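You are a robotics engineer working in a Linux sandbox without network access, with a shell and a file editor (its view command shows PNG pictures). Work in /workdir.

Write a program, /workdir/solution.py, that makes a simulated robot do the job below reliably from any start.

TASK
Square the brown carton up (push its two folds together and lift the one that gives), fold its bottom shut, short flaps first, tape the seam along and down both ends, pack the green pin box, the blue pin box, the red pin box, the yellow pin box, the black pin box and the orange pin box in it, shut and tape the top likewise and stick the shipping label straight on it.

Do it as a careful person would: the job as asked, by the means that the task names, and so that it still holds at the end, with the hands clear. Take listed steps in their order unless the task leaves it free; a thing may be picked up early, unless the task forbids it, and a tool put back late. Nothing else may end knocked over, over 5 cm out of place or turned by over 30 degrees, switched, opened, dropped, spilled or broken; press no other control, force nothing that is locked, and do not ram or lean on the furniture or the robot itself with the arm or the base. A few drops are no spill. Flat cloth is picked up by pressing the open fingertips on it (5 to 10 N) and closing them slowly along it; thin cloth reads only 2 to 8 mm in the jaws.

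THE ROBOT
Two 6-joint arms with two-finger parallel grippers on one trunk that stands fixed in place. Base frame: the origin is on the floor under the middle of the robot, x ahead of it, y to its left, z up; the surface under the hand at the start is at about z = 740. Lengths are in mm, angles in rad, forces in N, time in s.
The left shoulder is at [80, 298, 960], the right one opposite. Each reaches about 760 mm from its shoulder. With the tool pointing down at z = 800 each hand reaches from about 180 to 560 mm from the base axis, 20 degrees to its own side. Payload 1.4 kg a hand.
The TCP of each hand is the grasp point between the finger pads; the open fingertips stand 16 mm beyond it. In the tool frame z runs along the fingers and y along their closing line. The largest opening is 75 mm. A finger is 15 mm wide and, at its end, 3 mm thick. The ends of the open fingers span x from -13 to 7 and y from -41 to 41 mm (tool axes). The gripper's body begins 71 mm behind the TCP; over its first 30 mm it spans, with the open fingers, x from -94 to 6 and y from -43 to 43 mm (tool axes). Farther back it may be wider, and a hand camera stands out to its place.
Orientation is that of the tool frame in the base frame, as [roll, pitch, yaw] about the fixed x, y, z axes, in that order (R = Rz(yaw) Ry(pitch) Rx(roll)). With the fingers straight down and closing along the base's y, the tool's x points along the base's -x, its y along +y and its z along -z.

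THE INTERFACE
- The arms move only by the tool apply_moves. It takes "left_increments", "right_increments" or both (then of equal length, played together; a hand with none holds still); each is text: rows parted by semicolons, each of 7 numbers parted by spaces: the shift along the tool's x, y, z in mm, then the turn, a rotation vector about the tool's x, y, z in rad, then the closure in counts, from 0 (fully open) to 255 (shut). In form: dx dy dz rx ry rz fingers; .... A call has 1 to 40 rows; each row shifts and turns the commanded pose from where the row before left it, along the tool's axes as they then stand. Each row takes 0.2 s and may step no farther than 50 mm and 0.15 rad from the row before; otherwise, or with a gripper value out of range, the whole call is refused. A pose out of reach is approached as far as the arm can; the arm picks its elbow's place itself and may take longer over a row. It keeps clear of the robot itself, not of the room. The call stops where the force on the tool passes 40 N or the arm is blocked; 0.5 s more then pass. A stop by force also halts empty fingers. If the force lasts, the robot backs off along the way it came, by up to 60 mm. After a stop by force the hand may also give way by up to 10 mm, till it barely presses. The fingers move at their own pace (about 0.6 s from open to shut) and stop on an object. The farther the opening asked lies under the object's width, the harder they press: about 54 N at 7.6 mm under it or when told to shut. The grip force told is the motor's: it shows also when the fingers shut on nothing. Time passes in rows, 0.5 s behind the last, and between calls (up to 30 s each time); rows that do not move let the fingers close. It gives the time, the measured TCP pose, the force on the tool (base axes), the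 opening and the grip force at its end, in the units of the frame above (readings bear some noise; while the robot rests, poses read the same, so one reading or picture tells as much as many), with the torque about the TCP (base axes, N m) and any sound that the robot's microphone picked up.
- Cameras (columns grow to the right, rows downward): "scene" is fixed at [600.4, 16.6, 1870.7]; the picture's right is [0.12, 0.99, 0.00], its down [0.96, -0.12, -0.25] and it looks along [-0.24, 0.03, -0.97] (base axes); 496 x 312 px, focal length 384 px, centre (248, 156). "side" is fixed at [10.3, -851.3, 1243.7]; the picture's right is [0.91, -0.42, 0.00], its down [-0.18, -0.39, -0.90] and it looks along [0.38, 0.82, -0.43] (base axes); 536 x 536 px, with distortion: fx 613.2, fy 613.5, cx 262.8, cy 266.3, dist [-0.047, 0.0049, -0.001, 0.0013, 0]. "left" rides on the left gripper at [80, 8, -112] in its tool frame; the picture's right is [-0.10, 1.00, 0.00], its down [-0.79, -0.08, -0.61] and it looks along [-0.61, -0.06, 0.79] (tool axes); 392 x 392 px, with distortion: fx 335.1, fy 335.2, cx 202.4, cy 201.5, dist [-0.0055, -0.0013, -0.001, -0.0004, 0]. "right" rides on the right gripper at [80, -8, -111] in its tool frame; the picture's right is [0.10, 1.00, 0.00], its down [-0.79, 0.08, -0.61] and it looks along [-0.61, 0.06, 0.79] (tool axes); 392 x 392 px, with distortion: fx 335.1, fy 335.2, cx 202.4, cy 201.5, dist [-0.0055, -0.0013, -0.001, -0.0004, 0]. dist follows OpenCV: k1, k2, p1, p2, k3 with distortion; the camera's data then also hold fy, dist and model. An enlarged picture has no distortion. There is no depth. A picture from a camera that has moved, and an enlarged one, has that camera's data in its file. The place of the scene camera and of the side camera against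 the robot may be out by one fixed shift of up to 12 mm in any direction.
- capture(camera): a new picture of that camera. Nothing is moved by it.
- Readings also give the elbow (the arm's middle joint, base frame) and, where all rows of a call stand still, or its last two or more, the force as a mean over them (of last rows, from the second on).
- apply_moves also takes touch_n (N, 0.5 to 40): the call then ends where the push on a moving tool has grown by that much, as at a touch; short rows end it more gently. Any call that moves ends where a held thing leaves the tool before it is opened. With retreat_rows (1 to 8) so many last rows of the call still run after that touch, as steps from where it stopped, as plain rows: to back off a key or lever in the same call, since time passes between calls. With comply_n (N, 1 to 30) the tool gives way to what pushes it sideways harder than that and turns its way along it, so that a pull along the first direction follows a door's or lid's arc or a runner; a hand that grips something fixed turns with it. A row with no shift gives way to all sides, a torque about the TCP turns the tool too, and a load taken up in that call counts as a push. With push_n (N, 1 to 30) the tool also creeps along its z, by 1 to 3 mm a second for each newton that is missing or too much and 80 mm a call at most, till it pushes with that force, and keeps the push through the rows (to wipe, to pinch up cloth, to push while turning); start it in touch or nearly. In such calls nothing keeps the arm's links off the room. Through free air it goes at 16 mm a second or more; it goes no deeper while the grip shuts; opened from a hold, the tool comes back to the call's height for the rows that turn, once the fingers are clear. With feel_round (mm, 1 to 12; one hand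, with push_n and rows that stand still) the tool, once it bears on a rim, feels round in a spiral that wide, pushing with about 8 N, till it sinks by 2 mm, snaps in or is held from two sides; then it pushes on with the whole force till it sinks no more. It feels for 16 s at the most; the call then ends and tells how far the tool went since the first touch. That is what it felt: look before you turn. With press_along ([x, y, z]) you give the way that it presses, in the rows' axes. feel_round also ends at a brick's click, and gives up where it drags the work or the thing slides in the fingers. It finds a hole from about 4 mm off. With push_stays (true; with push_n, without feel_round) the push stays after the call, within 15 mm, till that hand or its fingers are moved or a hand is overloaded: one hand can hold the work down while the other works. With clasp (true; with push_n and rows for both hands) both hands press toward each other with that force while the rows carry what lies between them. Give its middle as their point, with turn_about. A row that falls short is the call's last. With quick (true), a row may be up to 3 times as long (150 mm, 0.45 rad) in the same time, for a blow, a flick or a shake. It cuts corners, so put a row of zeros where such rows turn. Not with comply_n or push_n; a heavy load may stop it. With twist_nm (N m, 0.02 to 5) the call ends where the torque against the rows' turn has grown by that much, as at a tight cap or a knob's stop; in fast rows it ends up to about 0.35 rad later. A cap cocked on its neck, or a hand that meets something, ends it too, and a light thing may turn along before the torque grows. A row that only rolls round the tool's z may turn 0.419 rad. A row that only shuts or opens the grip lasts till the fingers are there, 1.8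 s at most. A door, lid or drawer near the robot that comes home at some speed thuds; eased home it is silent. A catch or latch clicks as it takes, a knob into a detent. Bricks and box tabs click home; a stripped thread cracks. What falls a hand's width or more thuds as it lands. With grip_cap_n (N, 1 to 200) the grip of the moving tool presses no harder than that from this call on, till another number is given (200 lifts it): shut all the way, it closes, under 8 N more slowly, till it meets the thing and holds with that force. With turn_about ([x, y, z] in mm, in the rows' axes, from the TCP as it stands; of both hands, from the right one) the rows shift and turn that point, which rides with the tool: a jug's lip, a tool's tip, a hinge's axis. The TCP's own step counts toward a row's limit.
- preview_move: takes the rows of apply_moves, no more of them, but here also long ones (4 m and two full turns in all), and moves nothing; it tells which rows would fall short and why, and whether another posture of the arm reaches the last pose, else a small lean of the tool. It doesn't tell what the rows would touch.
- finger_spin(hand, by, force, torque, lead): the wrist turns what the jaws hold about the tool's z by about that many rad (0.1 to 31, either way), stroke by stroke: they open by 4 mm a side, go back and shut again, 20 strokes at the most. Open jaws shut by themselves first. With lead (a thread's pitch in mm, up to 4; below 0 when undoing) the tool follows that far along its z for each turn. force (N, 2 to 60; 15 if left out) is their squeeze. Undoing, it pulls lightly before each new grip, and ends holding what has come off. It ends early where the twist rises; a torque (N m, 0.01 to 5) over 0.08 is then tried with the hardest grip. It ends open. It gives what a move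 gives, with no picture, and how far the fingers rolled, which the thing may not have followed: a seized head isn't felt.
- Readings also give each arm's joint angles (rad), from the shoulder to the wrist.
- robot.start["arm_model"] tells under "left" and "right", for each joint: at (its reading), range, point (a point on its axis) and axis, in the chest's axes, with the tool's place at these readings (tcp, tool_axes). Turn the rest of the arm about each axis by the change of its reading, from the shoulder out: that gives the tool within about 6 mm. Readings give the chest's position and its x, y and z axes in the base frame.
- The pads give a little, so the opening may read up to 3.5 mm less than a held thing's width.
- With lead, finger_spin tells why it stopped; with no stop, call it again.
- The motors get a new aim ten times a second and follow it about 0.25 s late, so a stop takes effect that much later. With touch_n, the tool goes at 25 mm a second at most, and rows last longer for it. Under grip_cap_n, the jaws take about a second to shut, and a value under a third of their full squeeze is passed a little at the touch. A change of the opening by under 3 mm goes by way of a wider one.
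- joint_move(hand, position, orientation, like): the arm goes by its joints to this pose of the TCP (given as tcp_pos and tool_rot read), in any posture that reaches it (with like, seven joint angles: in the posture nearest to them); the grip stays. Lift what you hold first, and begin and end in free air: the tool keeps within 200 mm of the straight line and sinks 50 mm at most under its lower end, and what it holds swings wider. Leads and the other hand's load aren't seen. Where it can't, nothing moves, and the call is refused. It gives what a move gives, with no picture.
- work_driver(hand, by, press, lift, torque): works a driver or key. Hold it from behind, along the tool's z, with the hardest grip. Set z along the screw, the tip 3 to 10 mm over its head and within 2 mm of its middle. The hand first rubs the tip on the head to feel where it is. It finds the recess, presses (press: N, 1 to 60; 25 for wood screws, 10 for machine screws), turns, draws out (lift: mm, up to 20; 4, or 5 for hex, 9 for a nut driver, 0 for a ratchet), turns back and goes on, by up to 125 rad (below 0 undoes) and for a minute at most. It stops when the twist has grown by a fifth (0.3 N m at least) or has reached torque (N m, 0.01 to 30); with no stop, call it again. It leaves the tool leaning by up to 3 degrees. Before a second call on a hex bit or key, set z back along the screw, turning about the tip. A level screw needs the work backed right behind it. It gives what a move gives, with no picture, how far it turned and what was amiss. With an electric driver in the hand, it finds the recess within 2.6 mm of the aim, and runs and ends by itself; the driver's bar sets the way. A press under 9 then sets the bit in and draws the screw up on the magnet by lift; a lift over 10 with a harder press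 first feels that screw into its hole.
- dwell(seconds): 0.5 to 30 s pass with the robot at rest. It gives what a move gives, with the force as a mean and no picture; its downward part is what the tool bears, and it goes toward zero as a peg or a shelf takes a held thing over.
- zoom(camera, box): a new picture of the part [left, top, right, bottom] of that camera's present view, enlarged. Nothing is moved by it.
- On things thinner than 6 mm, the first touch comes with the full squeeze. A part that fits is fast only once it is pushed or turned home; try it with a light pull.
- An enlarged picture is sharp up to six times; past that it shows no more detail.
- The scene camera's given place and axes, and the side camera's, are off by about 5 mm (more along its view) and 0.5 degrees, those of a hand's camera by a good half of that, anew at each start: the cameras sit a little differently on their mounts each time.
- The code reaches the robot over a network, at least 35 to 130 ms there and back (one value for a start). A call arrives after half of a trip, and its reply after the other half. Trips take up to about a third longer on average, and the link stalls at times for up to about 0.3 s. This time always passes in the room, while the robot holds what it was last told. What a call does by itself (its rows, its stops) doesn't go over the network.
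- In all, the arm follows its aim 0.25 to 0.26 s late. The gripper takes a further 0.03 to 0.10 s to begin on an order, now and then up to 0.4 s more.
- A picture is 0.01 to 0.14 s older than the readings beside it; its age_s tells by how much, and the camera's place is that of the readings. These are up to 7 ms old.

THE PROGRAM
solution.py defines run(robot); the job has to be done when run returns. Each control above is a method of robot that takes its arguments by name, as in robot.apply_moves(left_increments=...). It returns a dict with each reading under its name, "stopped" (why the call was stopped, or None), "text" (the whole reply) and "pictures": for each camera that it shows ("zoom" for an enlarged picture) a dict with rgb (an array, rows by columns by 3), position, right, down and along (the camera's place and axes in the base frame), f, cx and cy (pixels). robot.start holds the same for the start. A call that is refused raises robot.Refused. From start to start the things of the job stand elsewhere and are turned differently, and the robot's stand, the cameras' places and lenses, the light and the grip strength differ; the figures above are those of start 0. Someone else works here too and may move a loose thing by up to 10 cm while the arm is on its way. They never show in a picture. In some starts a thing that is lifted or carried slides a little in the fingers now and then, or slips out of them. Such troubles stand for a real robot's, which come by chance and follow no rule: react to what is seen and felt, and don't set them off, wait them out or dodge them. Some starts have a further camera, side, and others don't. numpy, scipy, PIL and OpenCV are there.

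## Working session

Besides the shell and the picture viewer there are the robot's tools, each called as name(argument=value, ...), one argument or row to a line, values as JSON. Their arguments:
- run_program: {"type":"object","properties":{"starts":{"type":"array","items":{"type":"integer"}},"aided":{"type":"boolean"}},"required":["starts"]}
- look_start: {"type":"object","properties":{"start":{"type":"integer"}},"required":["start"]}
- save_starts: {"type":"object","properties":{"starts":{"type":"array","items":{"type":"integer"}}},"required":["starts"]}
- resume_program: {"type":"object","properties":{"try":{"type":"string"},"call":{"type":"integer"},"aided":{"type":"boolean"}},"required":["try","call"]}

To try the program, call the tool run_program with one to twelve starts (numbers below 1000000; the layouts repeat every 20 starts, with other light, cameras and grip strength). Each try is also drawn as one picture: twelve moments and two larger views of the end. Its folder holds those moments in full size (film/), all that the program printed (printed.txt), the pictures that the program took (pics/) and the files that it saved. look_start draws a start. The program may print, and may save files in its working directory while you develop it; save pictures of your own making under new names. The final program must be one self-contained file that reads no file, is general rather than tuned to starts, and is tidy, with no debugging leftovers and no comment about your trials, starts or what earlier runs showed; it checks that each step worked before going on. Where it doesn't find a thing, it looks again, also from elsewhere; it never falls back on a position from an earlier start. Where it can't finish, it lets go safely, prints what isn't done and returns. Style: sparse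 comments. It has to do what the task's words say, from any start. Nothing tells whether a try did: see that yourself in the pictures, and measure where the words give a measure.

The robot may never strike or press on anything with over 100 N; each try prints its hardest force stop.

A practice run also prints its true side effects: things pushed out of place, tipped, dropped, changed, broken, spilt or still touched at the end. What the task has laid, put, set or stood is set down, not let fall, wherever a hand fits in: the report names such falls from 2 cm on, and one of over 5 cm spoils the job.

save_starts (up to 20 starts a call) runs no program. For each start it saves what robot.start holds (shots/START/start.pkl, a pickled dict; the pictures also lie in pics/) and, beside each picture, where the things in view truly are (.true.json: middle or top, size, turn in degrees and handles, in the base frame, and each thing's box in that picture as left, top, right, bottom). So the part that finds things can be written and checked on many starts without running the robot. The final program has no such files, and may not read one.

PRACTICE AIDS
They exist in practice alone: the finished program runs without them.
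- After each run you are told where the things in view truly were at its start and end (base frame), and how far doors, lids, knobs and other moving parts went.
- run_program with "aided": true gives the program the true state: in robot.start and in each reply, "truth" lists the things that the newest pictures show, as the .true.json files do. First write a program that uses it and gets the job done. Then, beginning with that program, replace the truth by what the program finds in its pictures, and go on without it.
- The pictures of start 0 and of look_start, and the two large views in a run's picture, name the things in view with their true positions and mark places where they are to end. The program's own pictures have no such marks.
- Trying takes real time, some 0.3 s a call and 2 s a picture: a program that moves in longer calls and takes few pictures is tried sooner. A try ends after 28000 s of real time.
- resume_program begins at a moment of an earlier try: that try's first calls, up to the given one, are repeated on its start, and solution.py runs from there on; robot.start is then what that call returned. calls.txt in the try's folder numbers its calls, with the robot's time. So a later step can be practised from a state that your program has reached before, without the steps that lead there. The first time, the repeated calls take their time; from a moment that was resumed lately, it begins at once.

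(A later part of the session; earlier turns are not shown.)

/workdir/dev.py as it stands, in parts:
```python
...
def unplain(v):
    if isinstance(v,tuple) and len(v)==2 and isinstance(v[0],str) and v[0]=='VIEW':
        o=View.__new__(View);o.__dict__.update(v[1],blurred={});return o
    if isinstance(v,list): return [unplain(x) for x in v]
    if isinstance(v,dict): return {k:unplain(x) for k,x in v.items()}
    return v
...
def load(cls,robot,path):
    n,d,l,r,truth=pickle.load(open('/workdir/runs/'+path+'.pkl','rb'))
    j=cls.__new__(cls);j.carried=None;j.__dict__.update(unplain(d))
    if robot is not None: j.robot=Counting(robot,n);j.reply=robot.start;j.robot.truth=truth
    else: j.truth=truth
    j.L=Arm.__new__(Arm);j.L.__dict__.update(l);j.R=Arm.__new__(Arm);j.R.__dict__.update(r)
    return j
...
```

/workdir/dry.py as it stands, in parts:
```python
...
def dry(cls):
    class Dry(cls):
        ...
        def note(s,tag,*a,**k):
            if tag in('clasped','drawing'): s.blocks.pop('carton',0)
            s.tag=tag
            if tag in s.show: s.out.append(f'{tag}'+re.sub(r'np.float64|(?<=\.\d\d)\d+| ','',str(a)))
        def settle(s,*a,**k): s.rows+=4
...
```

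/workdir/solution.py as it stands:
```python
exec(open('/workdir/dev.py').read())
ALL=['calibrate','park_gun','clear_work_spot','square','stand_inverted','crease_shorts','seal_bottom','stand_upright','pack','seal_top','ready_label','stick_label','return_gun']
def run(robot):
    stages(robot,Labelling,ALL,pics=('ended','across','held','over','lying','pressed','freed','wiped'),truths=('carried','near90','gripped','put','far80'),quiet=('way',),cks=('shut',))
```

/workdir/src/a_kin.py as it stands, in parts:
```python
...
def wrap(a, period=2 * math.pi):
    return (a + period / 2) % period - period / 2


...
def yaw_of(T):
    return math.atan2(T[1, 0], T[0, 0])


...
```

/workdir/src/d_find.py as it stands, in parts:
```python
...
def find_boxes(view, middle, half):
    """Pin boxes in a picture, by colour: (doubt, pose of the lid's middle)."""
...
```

View /workdir/tmp/m.png

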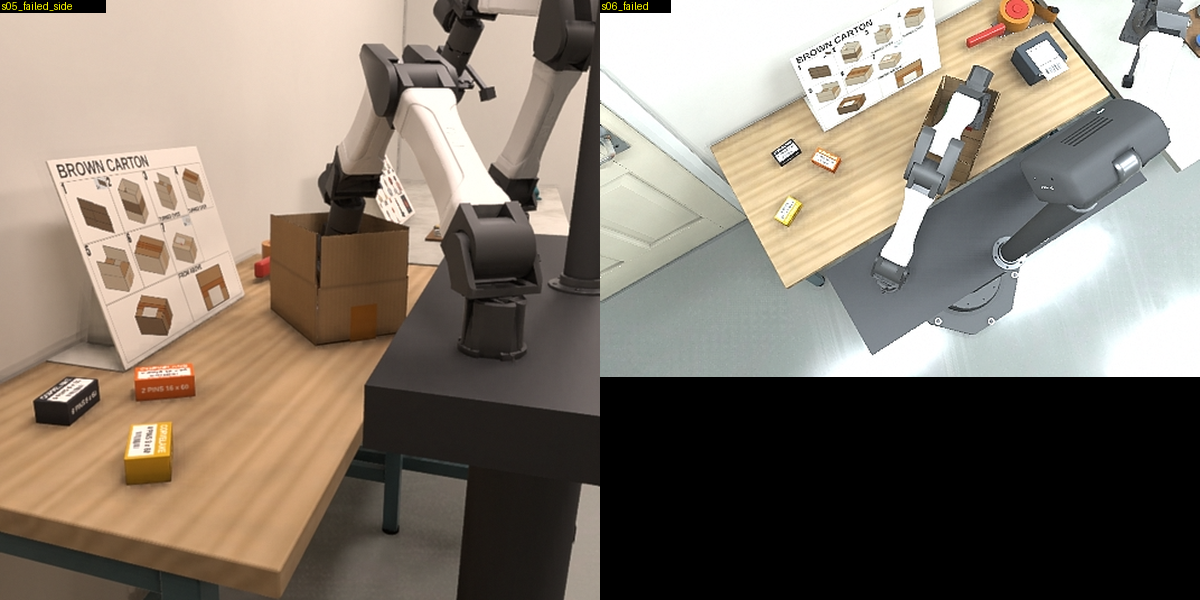

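```bash
cd /workdir && sed -n '2,9p' runs/048_start5/log.txt | cut -c1-190 | sed 's/ box\[.*//'; sed -n '35,41p' runs/048_start5/calls.txt | tr '\n' ';'; echo; grep -B4 -A4 "black pin box was missed" runs/048_start6/log.txt | cut -c1-250; cat > /tmp/a.py <<'EOF'
exec(open('/workdir/dev.py').read())
import glob
for f in sorted(glob.glob('runs/048_start[56]/h_boxseen*')):
    v,l,r,g,boxes,truth=pickle.load(open(f,'rb'));v=unplain(v)
    p=l['last'][:3,3];n=min(boxes,key=lambda n:np.linalg.norm(boxes[n][:2,3]-p[:2]));b=boxes[n]
    s=find_boxes(v,b[:3,3],(110,110)).get(n)
    t=min([t for t in truth if t['name']=='pin box'],key=lambda t:np.linalg.norm(np.array(t['centre'][:2])-b[:2,3]))
    c=np.array(t['centre'][:2]);print(f[5:],n,c,'scene',b[:2,3]-c,round(deg(wrap(yaw_of(b)-rad(t['yaw']),math.pi)),1),'hand',s and (s[1][:2,3]-c,round(deg(wrap(yaw_of(s[1])-rad(t['yaw']),math.pi)),1)))
EOF
python /tmp/a.py | sed 's/np.float64//g; s/array//g'
```

```text
67s #35 above 1.00 (0.62,0.00) 
   STOP 40 stopped in row 5 (right hand): the held thing left the tool; the comma [0.4, 0.0, 0.3] [0.6, 1.0, 1.1]
77s #42 failed stopped in row 5 (right hand): the held thing left the tool; the commanded pose is now the C[375, 85, 742] yaw-90 tilt0 backW=178 gun[403, -292, 769] yaw2 tilt0
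96s #55 above 1.00 (0.16,0.00) 
120s #69 gun 4.35 1.00 
CHECKPOINT park_gun call 69 t 119.6
CHECKPOINT clear_work_spot call 69 t 119.6
120s #70 flat 0.33 <369,93,740|0.1> C[375, 85, 742] yaw-90 tilt0
35 67.3 s zoom;36 72.5 s apply_moves;37 73.3 s apply_moves;38 74.1 s apply_moves;39 75.2 s apply_moves;40 77.2 s apply_moves;41 77.3 s zoom;
88s #52 gun 1.58 0.73 
CHECKPOINT park_gun call 52 t 88.5
95s #54 clasp restage black 1.00 1.00 
102s #58 boxseen None 
106s #63 failed the black pin box was missed C[339, -93, 742] yaw-90 tilt0 box[318, 136, 755]t0 box[225, 219, 755]t0 box[309, 316, 755]t0 box[521, 259, 755]t0 box[407, 72, 755]t0 box[334, 217, 755]t0
114s #68 clasp restage black 1.00 1.00 
121s #72 boxseen <-1,2,0|0.0> 
128s #77 gripped black 44.40 ([-1.4 1.0 4.0],45.80) [0.1 0.0 -1.3] C[339, -93, 742] yaw-90 tilt0
140s #85 clasp restage green 1.00 1.00 
048_start5/h_boxseen_319.pkl green [485. 466.] scene [-6.7  4.9] -0.1 hand (([-5.2,  6.9]), (-0.1))
048_start5/h_boxseen_345.pkl blue [252. 391.] scene [-8.3  4.1] 0.1 hand (([-5.6,  5.5]), (0.1))
048_start5/h_boxseen_370.pkl red [270. 489.] scene [-7.9  3. ] -0.2 hand (([-7.6, 11.5]), (-0.0))
048_start6/h_boxseen_334.pkl green [409. 309.] scene [-1.7  1.4] -0.2 hand (([0. , 0.8]), (-0.6))
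048_start6/h_boxseen_356.pkl blue [225. 219.] scene [-1.2  2.7] 0.1 hand (([-0.1,  1.5]), (-0.1))
048_start6/h_boxseen_378.pkl red [309. 316.] scene [-1.1  1.8] -0.1 hand (([1.3, 1.4]), (-0.1))
048_start6/h_boxseen_396.pkl red [345. 308.] scene [-2.   1.5] -0.1 hand (([-1.2,  0.8]), (0.2))
048_start6/h_boxseen_417.pkl yellow [521. 259.] scene [-2.1  0.9] 0.3 hand (([-0.1,  1.3]), (0.3))
048_start6/h_boxseen_440.pkl black [448. 168.] scene [-2.3  1.2] -0.3 hand (([-0.1, -0.1]), (-0.1))
048_start6/h_boxseen_463.pkl orange [334. 217.] scene [-1.4  2.7] -0.2 hand (([-0.8,  1.1]), (-0.3))
048_start6/h_boxseen_58.pkl black [407.  72.] scene [57.5 63.8] 0.8 hand None
048_start6/h_boxseen_72.pkl black [407.  72.] scene [-2.   1.7] -0.8 hand (([-0.7, -0.2]), (-0.7))
048_start6/h_boxseen_88.pkl green [318. 136.] scene [-1.9  3. ] 0.3 hand (([-0.5,  1.2]), (0.4))
```

```bash
cd /workdir && ls && wc -l src/*.py && cat solution.py && cat dev.py && cat ed.py
```

```text
dev.py
dev0.py
dry.py
ed.py
mont.py
old
pics
runs
shots
show.sh
solution.py
src
start0
t_ba.py
t_ba2.py
t_cal.py
t_cam.py
t_d.py
t_find.py
t_fit.py
t_g.py
t_kin.py
t_l.py
t_lay.py
t_lay2.py
t_lay20.py
t_p.py
t_pin.py
t_reach.py
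t_reach2.py
t_reach3.py
t_reach4.py
t_sv.py
t_views.py
t_w.py
t_x.py
tmp
  179 src/a_kin.py
  356 src/b_motion.py
  182 src/c_vision.py
  186 src/d_find.py
  128 src/e_sight.py
  169 src/f_gun.py
  537 src/g_carton.py
  154 src/h_tape.py
  151 src/i_pack.py
   90 src/j_label.py
 2132 total
exec(open('/workdir/dev.py').read())
ALL=['calibrate','park_gun','clear_work_spot','square','stand_inverted','crease_shorts','seal_bottom','stand_upright','pack','seal_top','ready_label','stick_label','return_gun']
def run(robot):
    stages(robot,Labelling,ALL,pics=('ended','across','held','over','lying','pressed','freed','wiped'),truths=('carried','near90','gripped','put','far80'),quiet=('way',),cks=('shut',))
# development harness: exec'd by the experiment solution.py
import glob as _g, pickle, time, os, sys, traceback
for _f in sorted(_g.glob('/workdir/src/*.py')): exec(compile(open(_f).read(),_f,'exec'))
from PIL import Image
np.set_printoptions(precision=1,suppress=True,linewidth=200)
_log=open('log.txt','a') if '/runs/' in os.getcwd() else sys.stdout
def log(*a):
    print(*a,file=_log,flush=True)
class Counting:
    def __init__(s,robot,n=0):
        s.r=robot;s.n=n;s.start=robot.start;s.Refused=robot.Refused;s.t=robot.start.get('t',0);s.truth={};s.pics=0;s.note(robot.start)
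    def note(s,r):
        s.last=r.get('truth') or []
        for t in s.last: s.truth[t['name']+(str([round(v/60) for v in t['centre']]) if t['name']=='pin box' else '')]=t
    def __getattr__(s,k):
        f=getattr(s.r,k)
        def g(**kw):
            s.n+=1
            r=f(**kw)
            s.t=r.get('t',s.t)
            if 'truth' in r: s.note(r)
            if r.get('stopped'): log('   STOP',s.n,r['stopped'][:70],r.get('left_force'),r.get('right_force'))
            h=[l for l in r['text'].split('\n') if l.startswith('heard') and set(l[7:].split(', '))!={'rip'}]
            if h: log('   SOUND',s.n,h)
            if 'short by' in r.get('text',''): log('   TEXT',s.n,[l for l in r['text'].split('\n') if 'short by' in l][0][:200])
            return r
        return g
def plain(v):
    if isinstance(v,View): return ('VIEW',{**v.__dict__,'blurred':{}})
    if isinstance(v,list): return [plain(x) for x in v]
    if isinstance(v,dict): return {k:plain(x) for k,x in v.items()}
    return v
def unplain(v):
    if isinstance(v,tuple) and len(v)==2 and isinstance(v[0],str) and v[0]=='VIEW':
        o=View.__new__(View);o.__dict__.update(v[1],blurred={});return o
    if isinstance(v,list): return [unplain(x) for x in v]
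    if isinstance(v,dict): return {k:unplain(x) for k,x in v.items()}
    return v
def save(j,name):
    d=plain({k:v for k,v in j.__dict__.items() if k not in('robot','L','R','reply')})
    pickle.dump((j.robot.n,d,j.L.__dict__,j.R.__dict__,j.robot.truth),open(f'ck_{name}.pkl','wb'));log('CHECKPOINT',name,'call',j.robot.n,'t',j.robot.t)
def load(cls,robot,path):
    n,d,l,r,truth=pickle.load(open('/workdir/runs/'+path+'.pkl','rb'))
    j=cls.__new__(cls);j.carried=None;j.__dict__.update(unplain(d))
    if robot is not None: j.robot=Counting(robot,n);j.reply=robot.start;j.robot.truth=truth
    else: j.truth=truth
    j.L=Arm.__new__(Arm);j.L.__dict__.update(l);j.R=Arm.__new__(Arm);j.R.__dict__.update(r)
    return j
_k=[0]
def keep(rgb,name):
    _k[0]+=1;Image.fromarray(rgb).save(f's{_k[0]:02d}_{name}.png')
def shot(j,name,centre,size=250,cam='side'):
    if cam not in j.cams: cam='scene'
    p=j.cams[cam];c=at(inv(camera_pose(p)),centre);u=p['f']*c[:2]/c[2]+[p['cx'],p['cy']];h=p['f']*size/c[2]
    H,W=p['shape'][:2];hx=h*W/H
    r=j.robot.zoom(camera=cam,box=[int(max(0,u[0]-hx)),int(max(0,u[1]-h)),int(min(W,u[0]+hx)),int(min(H,u[1]+h))])
    keep(r['pictures']['zoom']['rgb'],name+'_'+cam);return r.get('truth')
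def cams_of(robot): return {c:{**{k:v for k,v in p.items() if k!='rgb'},'shape':p['rgb'].shape} for c,p in robot.start['pictures'].items()}
def state(j,tag='',arms=None):
    log(tag,'n',j.robot.n,*[f"| {a.name[0]} now {a.now[:3,3]} aim-now {a.aim[:3,3]-a.now[:3,3]} dr {deg(rotvec(a.aim[:3,:3]@a.now[:3,:3].T))} F {a.force} gap {a.gap}" for a in arms or (j.L,j.R)])
def brief(T):
    s=[]
    for t in T or []:
        n=t['name'].replace('brown carton','C')
        if 'now' in t and (abs(t['now'])<3 or abs(t['now']-90)<4): continue
        if 'now' in t: s.append(f"{''.join(w[0] for w in n.split()[1:])}={t['now']:.0f}" if 'wall' not in n else f"{n.split()[1]}W={t['now']:.0f}")
        elif n in('C','red tape gun'): s.append(f"{n[-3:]}{[int(v) for v in t['centre']]} yaw{t['yaw']:.0f} tilt{t['tilt']}")
    return ' '.join(sorted(s))
def fresh(robot,cls):
    j=cls(Counting(robot));j.cams=cams_of(robot);return j
def tget(T,name):
    return next((t for t in T or [] if t['name']==name or t['name']=='brown carton '+name),None)
def mg(arm,Ts): return np.round([arm.margin(T) for T in Ts],2).tolist()
def look2(j,n,c,size=220):
    T=shot(j,n,vec(*c),size);T2=j.robot.capture(camera='scene').get('truth') or [];T=list({t['name']:t for t in (T or [])+T2}.values());log(n,brief(T));return T
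class Fake:
    def __init__(s,k): s.start=pickle.load(open(f'/workdir/shots/{k}/start.pkl','rb'))
def lay(cls,k):
    j=cls(Fake(k));j.__dict__.update(pickle.load(open(f'/workdir/tmp/lay{k}.pkl','rb')));return j
def plot(j,extra=(),title='',sc=.3):
    im=np.full((int(800*sc),int(1400*sc),3),255,np.uint8)
    px=lambda P:np.int32(np.c_[(750-P[:,1])*sc*1.0-10,(820-P[:,0])*sc])
    def draw(b,c):
        T,h=b;P=at(T,np.array([[sx*h[0],sy*h[1],0] for sx,sy in((1,1),(1,-1),(-1,-1),(-1,1))]));cv2.polylines(im,[px(P)],True,c,1,cv2.LINE_AA)
    draw(block(j.leaflet,-345,135,-590,520,0,0),(180,150,100));draw(PLATFORM,(128,128,128))
    for n,bs in j.blocks.items():
        if n not in('table','wall'):
            for b in bs[n=='leaflet':]: draw(b,(0,0,0))
    for bs,c in extra:
        for b in bs: draw(b,c)
    cv2.putText(im,title,(3,12),0,.4,(0,0,200),1,cv2.LINE_AA);return Image.fromarray(im)
def fmt(v):
    if isinstance(v,np.ndarray) and v.shape==(4,4): return f'<{v[0,3]:.0f},{v[1,3]:.0f},{v[2,3]:.0f}|{deg(yaw_of(v)):.1f}>'
    if isinstance(v,np.ndarray): return '['+' '.join(f'{x:.1f}' for x in v.ravel())+']'
    if isinstance(v,(float,np.floating)): return f'{v:.2f}'
    if isinstance(v,(tuple,list)): return '('+','.join(map(fmt,v))+')'
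    return str(v)
def drawn(view,edges,C):
    im=view.rgb.copy()
    for x0,x1,y0,y1,z,*_ in edges:
        p=(view.pixels(at(C,[[x0,y0,z],[x1,y1,z]]))*8).astype(int)
        for a in p: cv2.circle(im,tuple(map(int,a)),16,(0,0,255),-1,cv2.LINE_AA,3)
    return im
def devcls(cls,pics=(),truths=(),quiet=(),cks=()):
    class Dev(cls):
        def note(s,tag,*a):
            extra=''
            if a and isinstance(a[-1],list) and isinstance(a[-2],View):
                pickle.dump((plain(a[-2]),a[-1],a[-3],s.carton,s.robot.last),open(f'v_{s.robot.n}.pkl','wb'))
                if tag in pics or '*' in pics: keep(drawn(a[-2],a[-1],a[-3]),tag)
                if tag=='locate' and max(a[1])<.3: keep(drawn(a[-2],a[-1],a[-3]),tag)
                a=a[:-2]+('from',s.carton);extra=brief(s.robot.last)
            elif a and isinstance(a[-1],View):
                pickle.dump((plain(a[-1]),s.L.__dict__,s.R.__dict__,getattr(s,'grasp',None),s.boxes,s.robot.last),open(f'h_{tag}_{s.robot.n}.pkl','wb'));a=a[:-1]
            elif tag=='failed':
                T=shot(s,tag,vec(380,0,800),480);keep(s.robot.capture(camera='scene')['pictures']['scene']['rgb'],tag)
                extra=brief(T)+' '+' '.join(f"box{[int(v) for v in t['centre']]}t{t['tilt']}" for t in s.robot.last if t['name']=='pin box')
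            elif tag in pics or ('*' in pics and tag not in quiet):
                c=s.focus if getattr(s,'focus',None) is not None else (at(s.carton,[0,0,110]),260)
                T=shot(s,tag,*c);extra=brief(T)
            elif tag in truths: extra=brief(s.robot.capture(camera='scene').get('truth'))
            elif tag=='flat': extra=brief([t for t in s.robot.last if 'now' not in t])
            if tag in cks: save(s,tag+str(s.robot.n))
            if tag not in quiet: log(f'{s.robot.t:.0f}s #{s.robot.n}',tag,*map(fmt,a),extra)
    return Dev
def stages(robot,cls,names,ck=None,**k):
    """runs stages; ck: 'NNN_start*/ck_x' of this start"""
    D=devcls(cls,**k)
    j=load(D,robot,ck) if ck else fresh(robot,D)
    try:
        for n in names:
            n,*a=n if isinstance(n,tuple) else (n,)
            if callable(n): n(j,*a);n=n.__name__
            else: getattr(j,n)(*a)
            save(j,n+''.join(map(str,a)))
    except Failed as e: log('GAVE UP in',n,e);j.note('failed','end')
    except Exception: log(traceback.format_exc()[-900:])
    return j
def sub(path,*pairs):
    path='/workdir/src/'+path;s=open(path).read()
    for a,b in zip(pairs[::2],pairs[1::2]):
        assert s.count(a)==1,(path,s.count(a),a[:60])
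        s=s.replace(a,b)
    open(path,'w').write(s)
def cut(path,a,b,new):
    path='/workdir/src/'+path;s=open(path).read();i=s.index(a);k=s.index(b,i+1) if b else len(s)
    open(path,'w').write(s[:i]+new+s[k:])
```

```bash
cd /workdir && cat src/a_kin.py src/b_motion.py
```

```text
"""Squares a flat carton, closes and tapes it round six pin boxes and labels it."""
import itertools
import math

import cv2
import numpy as np
from scipy.optimize import least_squares
from scipy.spatial.transform import Rotation

TABLE = 740.0
X, Y, Z = np.eye(3)
DOWN = np.diag([-1.0, 1.0, -1.0])
Q_LOW = np.array([-2.583, -1.535, 0.035, -1.535, 0.035, -2.059])
Q_HIGH = np.array([3.019, 2.059, 3.054, 1.535, 3.106, 2.059])
WRIST_TO_TCP = np.array([44.0, 0.0, 166.3])
STIFFNESS = np.array([80.0, 80.0, 80.0, 10.2, 10.2, 10.2]) * 1000
rad, deg = np.radians, np.degrees


def vec(*a):
    return np.array(a, float)


def unit(v):
    return np.asarray(v, float) / np.linalg.norm(v)


def rot(v):
    return cv2.Rodrigues(np.asarray(v, float))[0]


def rotvec(R):
    v = vec(R[2, 1] - R[1, 2], R[0, 2] - R[2, 0], R[1, 0] - R[0, 1]) / 2
    s, c = math.sqrt(v @ v), (R[0, 0] + R[1, 1] + R[2, 2] - 1) / 2
    return v * math.atan2(s, c) / max(s, 1e-12) if c > -0.9 else Rotation.from_matrix(R).as_rotvec()


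def rx(a):
    c, s = math.cos(a), math.sin(a)
    return np.array([[1, 0, 0], [0, c, -s], [0, s, c]])


def ry(a):
    c, s = math.cos(a), math.sin(a)
    return np.array([[c, 0, s], [0, 1, 0], [-s, 0, c]])


def rz(a):
    c, s = math.cos(a), math.sin(a)
    return np.array([[c, -s, 0], [s, c, 0], [0, 0, 1]])


def wrap(a, period=2 * math.pi):
    return (a + period / 2) % period - period / 2


def pose(R=None, p=(0, 0, 0)):
    T = np.eye(4)
    if R is not None:
        T[:3, :3] = R
    T[:3, 3] = p
    return T


def inv(T):
    return pose(T[:3, :3].T, -T[:3, :3].T @ T[:3, 3])


def at(T, points):
    return np.asarray(points, float) @ T[:3, :3].T + T[:3, 3]


def shifted(T, d):
    return pose(T[:3, :3], T[:3, 3] + d)


def blend(A, B, s):
    turn = rotvec(A[:3, :3].T @ B[:3, :3])
    return pose(A[:3, :3] @ rot(turn * s), A[:3, 3] + s * (B[:3, 3] - A[:3, 3]))


def gap_between(A, B):
    return np.linalg.norm(B[:3, 3] - A[:3, 3]), np.linalg.norm(rotvec(A[:3, :3].T @ B[:3, :3]))


def axes(z, x):
    """Rotation with the given z axis and its x axis as near to x as can be."""
    z = unit(z)
    x = unit(np.asarray(x, float) - z * np.dot(x, z))
    return np.array([x, z[[1, 2, 0]] * x[[2, 0, 1]] - z[[2, 0, 1]] * x[[1, 2, 0]], z]).T


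def yaw_of(T):
    return math.atan2(T[1, 0], T[0, 0])


def chain(side, q):
    """Tool pose, and a point on and the direction of each joint axis. side: +1 right, -1 left."""
    base = vec(60, -300 * side, 960)
    A = rz(side * q[0])
    shoulder = base + 20 * A[:, 0]
    elbow = shoulder + A @ ry(q[1]) @ vec(0, 0, 264)
    pitch = elbow + A @ ry(q[1] + q[2] - math.pi / 2) @ vec(245, 0, 60)
    B = A @ ry(q[1] + q[2] + q[3] - math.pi)
    wrist = pitch - 74 * B[:, 2]
    R = B @ rx(-side * (q[4] - math.pi / 2)) @ rz(-side * q[5]) @ DOWN
    points = np.array([base, shoulder, elbow, pitch, wrist, wrist])
    ways = np.array([side * Z, A[:, 1], A[:, 1], A[:, 1], -side * B[:, 0], side * R[:, 2]])
    return pose(R, wrist + R @ WRIST_TO_TCP), points, ways


def fk(side, q):
    return chain(side, q)[0]


def ik(side, T):
    """Joint angles (elbow up) and their least margin to a limit in rad; below 0 out of reach."""
    R = T[:3, :3]
    w = T[:3, 3] - R @ WRIST_TO_TCP - vec(60, -300 * side, 960)
    az = math.atan2(w[1], w[0])
    M = rz(-az) @ R @ DOWN
    phi = math.atan2(M[0, 2], M[2, 2])
    lean = -math.asin(max(-1.0, min(1.0, M[1, 2])))
    roll = math.atan2(M[1, 0], M[1, 1])
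    r = math.hypot(w[0], w[1]) - 20 + 74 * math.sin(phi)
    h = w[2] + 74 * math.cos(phi)
    upper, fore = 264.0, math.hypot(245, 60)
    c = (r * r + h * h - upper ** 2 - fore ** 2) / (2 * upper * fore)
    bend = math.acos(max(-1.0, min(1.0, c)))
    q2 = math.atan2(r, h) - math.atan2(fore * math.sin(bend), upper + fore * math.cos(bend))
    q3 = bend + math.atan2(60, 245)
    q = vec(side * az, q2, q3, wrap(phi + math.pi - q2 - q3), math.pi / 2 - side * lean, -side * roll)
    margin = min((q - Q_LOW).min(), (Q_HIGH - q).min(), bend - 0.25 if c < 1 else -0.25 - (c - 1))
    return q, margin


def tip(point, z, x, back=16.0):
    """Tool pose with the fingertips at a point."""
    R = axes(z, x)
    return pose(R, np.asarray(point, float) - back * R[:, 2])


HAND = np.array([[-68, 0, -90, 44], [-20, 0, -90, 44], [-44, 0, -135, 40], [-32, 0, -52, 26], [-12, 0, -20, 14],
                 [40, 0, -110, 10], [80, 0, -112, 18]], float)

LINKS = np.vstack([np.linspace(*np.eye(5)[[a, a + 1]], n) for a, n in ((0, 7), (2, 5), (3, 3))])


def body(side, q, opening=0.0, load=None):
    """The arm as balls (x, y, z, radius), the hand and its load last."""
    T, points, _ = chain(side, q)
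    knee = points[2] + rz(side * q[0]) @ ry(q[1] + q[2] - math.pi / 2) @ vec(60, 0, 60)
    links = LINKS @ np.c_[[points[1], points[2], knee, points[3], points[4]], [40, 40, 36, 38, 40]]
    fingers = [[x, s * (opening / 2 + y), z, r] for s in (-1, 1) for x, y, z, r in ((-2, 2, 10, 6), (-10, 4, -25, 12))]
    hand = np.vstack([HAND, fingers] + ([] if load is None else [load]))
    return np.vstack([links, placed(T, hand)])


def between(balls, others):
    return (np.linalg.norm(balls[:, None, :3] - others[:, :3], axis=2) - balls[:, 3:] - others[:, 3]).min()


def outside(balls, blocks):
    """Least distance of the balls from any of the blocks, each a pose and half sizes."""
    poses, halves = map(np.array, zip(*blocks))
    d = abs((balls[:, :3] - poses[:, None, :3, 3]) @ poses[:, :3, :3]) - halves[:, None]
    return (np.sqrt((np.maximum(d, 0) ** 2).sum(2)) + np.minimum(d.max(2), 0) - balls[:, 3]).min()


def block(frame, x0, x1, y0, y1, z0, z1):
    return frame @ pose(None, vec(x0 + x1, y0 + y1, z0 + z1) / 2), vec(x1 - x0, y1 - y0, z1 - z0) / 2


def placed(T, balls):
    return np.c_[at(T, balls[:, :3]), balls[:, 3]]


def level(x, y, z, yaw=0.0):
    return pose(rz(yaw), [x, y, z])


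PLAY = rad([0.17, 0.06, 0.03, 0.03, 0.06, 0.08])
FLEX = vec(0.04, 0.04, 0.05, 0.055, 0.055, 0.03)
PLATFORM = (pose(None, [0, 0, 850]), vec(150, 410, 42))
MAST = (pose(None, [-22, 0, 1200]), vec(32, 32, 330))
TIP = vec(0, 0, 16)
PARK = vec(-0.9, -0.45, 1.85, 1.1, 1.57, 0)


class Failed(Exception):
    pass


def need(condition, trouble):
    if not condition:
        raise Failed(trouble)


def succeeds(step, *arguments):
    try:
        step(*arguments)
        return True
    except Failed:
        return False


class Arm:
    """One arm. Poses handed in and out are true ones; the motors' frame differs by the joint offsets."""

    def __init__(self, name, start):
        self.name, self.side = name, 1 if name == "right" else -1
        self.offset, self.bias, self.way = np.zeros((3, 6))
        self.shift = np.zeros(3)
        self.fingers, self.loads, self.held = 0, {}, None
        self.q = None
        self.take(start)
        self.cmd, self.last, self.lost, self.home = self.read.copy(), None, False, self.q
        self.nominal_mount = self.mount = inv(self.read) @ camera_pose(start["pictures"][name])

    def take(self, reply):
        n = self.name
        self.read = pose(Rotation.from_euler("xyz", reply[n + "_tool_rot"]).as_matrix(), reply[n + "_tcp_pos"])
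        q = np.array(reply[n + "_joint angles"])[[0, 1, 3, 4, 5, 6]]
        if self.q is not None:
            self.way = np.clip(self.way + (q - self.q) / 0.003, -1, 1)
        self.q = q
        self.force = np.array(reply.get(n + "_mean force", reply[n + "_force"]), float)
        self.gap, self.squeeze = reply[n + "_finger_gap"], reply[n + "_gripper_force"]

    def fk(self, q):
        return shifted(fk(self.side, q), self.shift)

    def ik(self, T):
        return ik(self.side, shifted(T, -self.shift))[0]

    @property
    def strain(self):
        return ik(self.side, self.cmd)[0] - self.q

    @property
    def links(self):
        """Joint angles beyond the gears' play and give, without the offsets."""
        return self.q - PLAY * self.way - FLEX * self.strain

    @property
    def now(self):
        return self.fk(self.links + self.offset)

    @property
    def aim(self):
        return self.last if self.last is not None else self.now

    def give(self, q):
        """How far the joints yield to the loads: each a force that the hand exerts, and its point in the tool."""
        if not self.loads:
            return np.zeros(6)
        T, points, ways = chain(self.side, q)
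        torque = sum((np.cross(at(T, p) - points, f) * ways).sum(1) for f, p in self.loads.values())
        return torque / STIFFNESS * (1 + FLEX)

    def motor(self, T):
        q = self.ik(T)
        q = q - self.offset + self.bias + self.give(q)
        return fk(self.side, np.clip(q, Q_LOW + 0.004, Q_HIGH - 0.004))

    def margin(self, T):
        q, m = ik(self.side, shifted(T, -self.shift))
        q = q - self.offset
        return min(m + 0.03, (q - Q_LOW).min(), (Q_HIGH - q).min())

    def push(self, force=None, point=TIP):
        """Sets the force that the next moves are to exert."""
        self.loads.pop("push", None)
        if force is not None:
            self.loads["push"] = np.asarray(force, float), point

    def where(self, frame, point=TIP):
        return at(inv(frame) @ self.now, point)

    def balls(self, q=None):
        q = self.q + self.offset if q is None else q
        return body(self.side, q, 75 * (1 - self.fingers / 255), self.held) + np.r_[self.shift, 0]


def camera_pose(picture):
    R = np.array([picture["right"], picture["down"], picture["along"]], float).T
    return pose(Rotation.from_matrix(R).as_matrix(), picture["position"])


def counts(opening):
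    return int(round(min(255, max(0, 255 * (1 - opening / 75)))))


class Motion:
    def __init__(self, robot):
        self.robot = robot
        self.L, self.R = Arm("left", robot.start), Arm("right", robot.start)
        self.reply, self.heard = robot.start, ""
        self.blocks = {"table": [block(pose(), 0, 1000, -1000, 1000, TABLE - 100, TABLE)],
                       "leaflet": [block(pose(ry(0.42), [560, 0, 850]), -25, 25, -330, 330, -200, 200)]}

    def took(self, reply):
        self.reply = reply
        self.L.take(reply)
        self.R.take(reply)
        self.heard += "".join(line for line in reply["text"].splitlines() if line.startswith("heard"))

    def other(self, arm):
        return self.L if arm is self.R else self.R

    def play(self, plans, **options):
        """Sends motor poses, a row each. Returns why it stopped, or None."""
        total = len(next(iter(plans.values())))
        for first in range(0, total, 40):
            text = {}
            for arm, poses in plans.items():
                rows, last = [], arm.cmd
                for T in poses[first:first + 40]:
                    D = inv(last) @ T
                    rows.append(" ".join(f"{v:.5f}" for v in [*D[:3, 3], *rotvec(D[:3, :3])]) + f" {arm.fingers}")
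                    last = T
                text[arm.name + "_increments"] = ";".join(rows)
            self.took(self.robot.apply_moves(**text, **options))
            stopped = self.reply["stopped"]
            for arm, poses in plans.items():
                part = poses[first:first + 40]
                short = arm.name + " hand out of reach" in self.reply["text"]
                if stopped:
                    arm.cmd = arm.read if "measured one" in stopped else nearest_on([arm.cmd] + part, arm.read)
                else:
                    arm.cmd = part[-1]
                arm.lost |= bool(stopped) or short
            if stopped:
                return stopped
        return None

    def move(self, paths, step=30.0, turn=0.1, rest=0, **options):
        """Straight lines through true poses; the arms pass their waypoints together."""
        paths = {arm: [p] if isinstance(p, np.ndarray) else list(p) for arm, p in paths.items()}
        count = max(len(p) for p in paths.values())
        paths = {arm: [arm.aim] + p + p[-1:] * (count - len(p)) for arm, p in paths.items()}
        plans = {arm: [] for arm in paths}
        for k in range(count):
            gaps = np.array([gap_between(p[k], p[k + 1]) for p in paths.values()])
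            n = max(1, math.ceil(max(gaps[:, 0].max() / step, gaps[:, 1].max() / turn) - 1e-6))
            for arm, p in paths.items():
                plans[arm] += [arm.motor(blend(p[k], p[k + 1], (i + 1) / n)) for i in range(n)]
        for arm, p in paths.items():
            plans[arm] = eased(arm, arm.motor(p[0]), plans[arm])
        stopped = self.play(refined({arm: p + p[-1:] * rest for arm, p in plans.items()}), **options)
        for arm, p in paths.items():
            arm.last = None if stopped else p[-1]
        need(not stopped or "touch_n" in options, stopped)
        return stopped

    def hold(self, *arms, rows=2, **options):
        return self.play({arm: [arm.cmd] * rows for arm in arms}, **options)

    def grip(self, arms, opening, **options):
        arms = [arms] if isinstance(arms, Arm) else arms
        for arm in arms:
            arm.fingers = counts(opening)
        return self.hold(*arms, rows=1, **options)

    def settle(self, *arms, tolerance=1.8, tries=3):
        """Trims the joint commands until the readings match the aims; for free air."""
        for _ in range(tries):
            off = {arm: arm.aim for arm in arms
                   if max(np.divide(gap_between(arm.now, arm.aim), (1, 0.01))) > tolerance}
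            if not off:
                return
            for arm, T in off.items():
                arm.bias = np.clip(arm.bias + 0.9 * (arm.ik(T) - arm.links - arm.offset), -0.2, 0.2)
            self.move(off)

    def room(self, arm, q, ignore=(), other=None):
        """Least distance of the arm, at these joint angles, from all that it could meet."""
        balls = arm.balls(q)
        gaps = [outside(balls[4:], self.things(ignore) + [PLATFORM, MAST]),
                between(balls[15:], np.vstack([balls[:5], [60, -300 * arm.side, 920, 50]]))]
        if "arm" not in ignore:
            gaps.append(between(balls, self.other(arm).balls() if other is None else other) - 30)
        return min(gaps)

    def things(self, ignore=()):
        return [b for name, parts in self.blocks.items() if name not in ignore for b in parts]

    def ease(self, arm, poses, ignore=("arm",), floor=-math.inf):
        """1 where all poses are well within reach and clear, below 0 where one isn't; gives up under floor."""
        ease = min(1.0, min(arm.margin(T) for T in poses) / 0.3)
        for T in poses:
            if ease <= floor:
                break
            ease = min(ease, self.room(arm, arm.ik(T), ignore) / 20)
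        return ease

    def route(self, arm, goal, ignore=()):
        """Joint waypoints to the goal that keep clear of everything."""
        first = arm.ik(arm.aim)
        ends = [min(18, self.room(arm, q, ignore) - 3) for q in (first, goal)]

        def shortfall(qs):
            worst = 0
            for a, b in zip(qs, qs[1:]):
                for q in np.linspace(a, b, 2 + int(abs(b - a).max() / 0.09))[1:]:
                    wanted = min(18, *(e + 40 * abs(q - end).max() for e, end in zip(ends, (first, goal))))
                    worst = max(worst, wanted - self.room(arm, q, ignore))
                    if worst > least:
                        return worst
            return worst

        def raised(q, by):
            return np.clip(q + by * vec(0, -0.9, 0.25, 0.4, 0, 0), Q_LOW + 0.05, Q_HIGH - 0.05)

        rng = np.random.default_rng(0)
        middle = (first + goal) / 2
        options = [[], [raised(middle, 0.3)], [raised(first, 0.3), raised(goal, 0.3)], [raised(middle, 0.6)],
                   [raised(first, 0.6), raised(goal, 0.6)], [raised(first, 0.3), PARK, raised(goal, 0.3)]]
        options += [[np.clip(raised(middle, 0.4) + rng.normal(0, 0.2 + k / 150, 6), Q_LOW + 0.1, Q_HIGH - 0.1)]
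                    for k in range(60)]
        best, least = None, math.inf
        for via in options:
            if all(abs(ik(arm.side, fk(arm.side, q))[0] - q).max() < 1e-3 for q in via):
                lack = shortfall([first] + via + [goal])
                if lack < least:
                    best, least = via, lack
                if lack <= 0:
                    break
        return [first] + best + [goal]

    def travel(self, goals, rate=0.12, ignore=()):
        """Goes by the joints, through free air, to poses or joint angles."""
        goals = {arm: T if T.ndim == 2 else arm.fk(T) for arm, T in goals.items()}
        plans = {}
        for arm, T in goals.items():
            self.resume(arm)
            qs = self.route(arm, arm.ik(T), ignore + (("arm",) if len(goals) > 1 else ()))
            path = [q for a, b in zip(qs, qs[1:]) for q in np.linspace(a, b, 2 + int(abs(b - a).max() / rate))[1:]]
            if arm.held is None:
                arm.bias = np.zeros(6)
            plans[arm] = eased(arm, arm.motor(arm.aim), [arm.motor(arm.fk(q)) for q in path])
        count = max(len(p) for p in plans.values())
        stopped = self.play(refined({arm: p + p[-1:] * (count - len(p)) for arm, p in plans.items()}))
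        for arm, T in goals.items():
            arm.last = None if stopped else T
        need(not stopped, stopped)

    def resume(self, arm):
        """After a stop the commanded pose is known only roughly; this sets it anew."""
        if arm.lost:
            T = arm.motor(arm.now)
            try:
                self.took(self.robot.joint_move(hand=arm.name, position=list(T[:3, 3]),
                                                orientation=list(Rotation.from_matrix(T[:3, :3]).as_euler("xyz"))))
                arm.cmd, arm.last, arm.lost = T, None, False
            except self.robot.Refused:
                pass

    def park(self, *arms):
        away = {arm: PARK for arm in arms if arm.last is None or abs(arm.ik(arm.last) - PARK).max() > 0.01}
        if away:
            self.travel(away)

    def withdraw(self, *arms):
        """After a mishap: eases off, opens any grip, rises and parks."""
        for arm in arms:
            arm.loads, arm.held, arm.bias, arm.last = {}, None, np.zeros(6), None
            if arm.squeeze > 5 and arm.fingers > 225:
                self.grip(arm, min(75, arm.gap + 14))
        for arm in arms:
            up = shifted(arm.now, np.clip(TABLE + 215 - arm.now[2, 3], 50, 150) * Z)
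            if abs(arm.q + arm.offset - PARK).max() > 0.3:
                succeeds(self.move, {arm: up})
            succeeds(self.park, arm) or succeeds(self.park, arm)

    def persist(self, step, tries=3, arms=None):
        """Tries a step anew, from a fresh look, where it fails."""
        for attempt in range(tries):
            try:
                return step(attempt)
            except Failed as trouble:
                self.note("failed", str(trouble)[:90])
                if attempt == tries - 1:
                    raise
                self.withdraw(*(arms or (self.R, self.L)))

    def note(self, *a):
        pass

    def holds(self, arm, width, tolerance=4.0):
        return abs(arm.gap - width) < tolerance


def best_of(options, worth):
    """The best option and its worth; worth gets the best so far, to give up early."""
    best, most = None, -math.inf
    for option in options:
        value = worth(option, most)
        if value > most:
            best, most = option, value
    return best, most


def eased(arm, first, poses, rows=5):
    """Spreads a change of trim or load over the first rows."""
    jump = ik(arm.side, arm.cmd)[0] - ik(arm.side, first)[0]
    rows = min(rows, len(poses))
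    return [fk(arm.side, ik(arm.side, T)[0] + jump * (1 - (i + 1) / rows)) if i + 1 < rows else T
            for i, T in enumerate(poses)]


def refined(plans):
    """Splits rows that are too long for the robot."""
    out = {arm: [] for arm in plans}
    last = {arm: arm.cmd for arm in plans}
    for k in range(len(next(iter(plans.values())))):
        gaps = np.array([gap_between(last[arm], p[k]) for arm, p in plans.items()])
        n = max(1, math.ceil(max(gaps[:, 0].max() / 48, gaps[:, 1].max() / 0.145)))
        for arm, p in plans.items():
            out[arm] += [blend(last[arm], p[k], (i + 1) / n) for i in range(n)]
            last[arm] = p[k]
    return out


def nearest_on(poses, T):
    """The pose on a polyline of poses that is nearest to T."""
    best, least = poses[0], math.inf
    for A, B in zip(poses, poses[1:]):
        d = np.r_[B[:3, 3] - A[:3, 3], 100 * rotvec(B[:3, :3] @ A[:3, :3].T)]
        e = np.r_[T[:3, 3] - A[:3, 3], 100 * rotvec(T[:3, :3] @ A[:3, :3].T)]
        s = min(1.0, max(0.0, d @ e / (d @ d + 1e-9)))
        miss = np.linalg.norm(e - s * d)
        if miss < least:
            best, least = blend(A, B, s), miss
    return best
```

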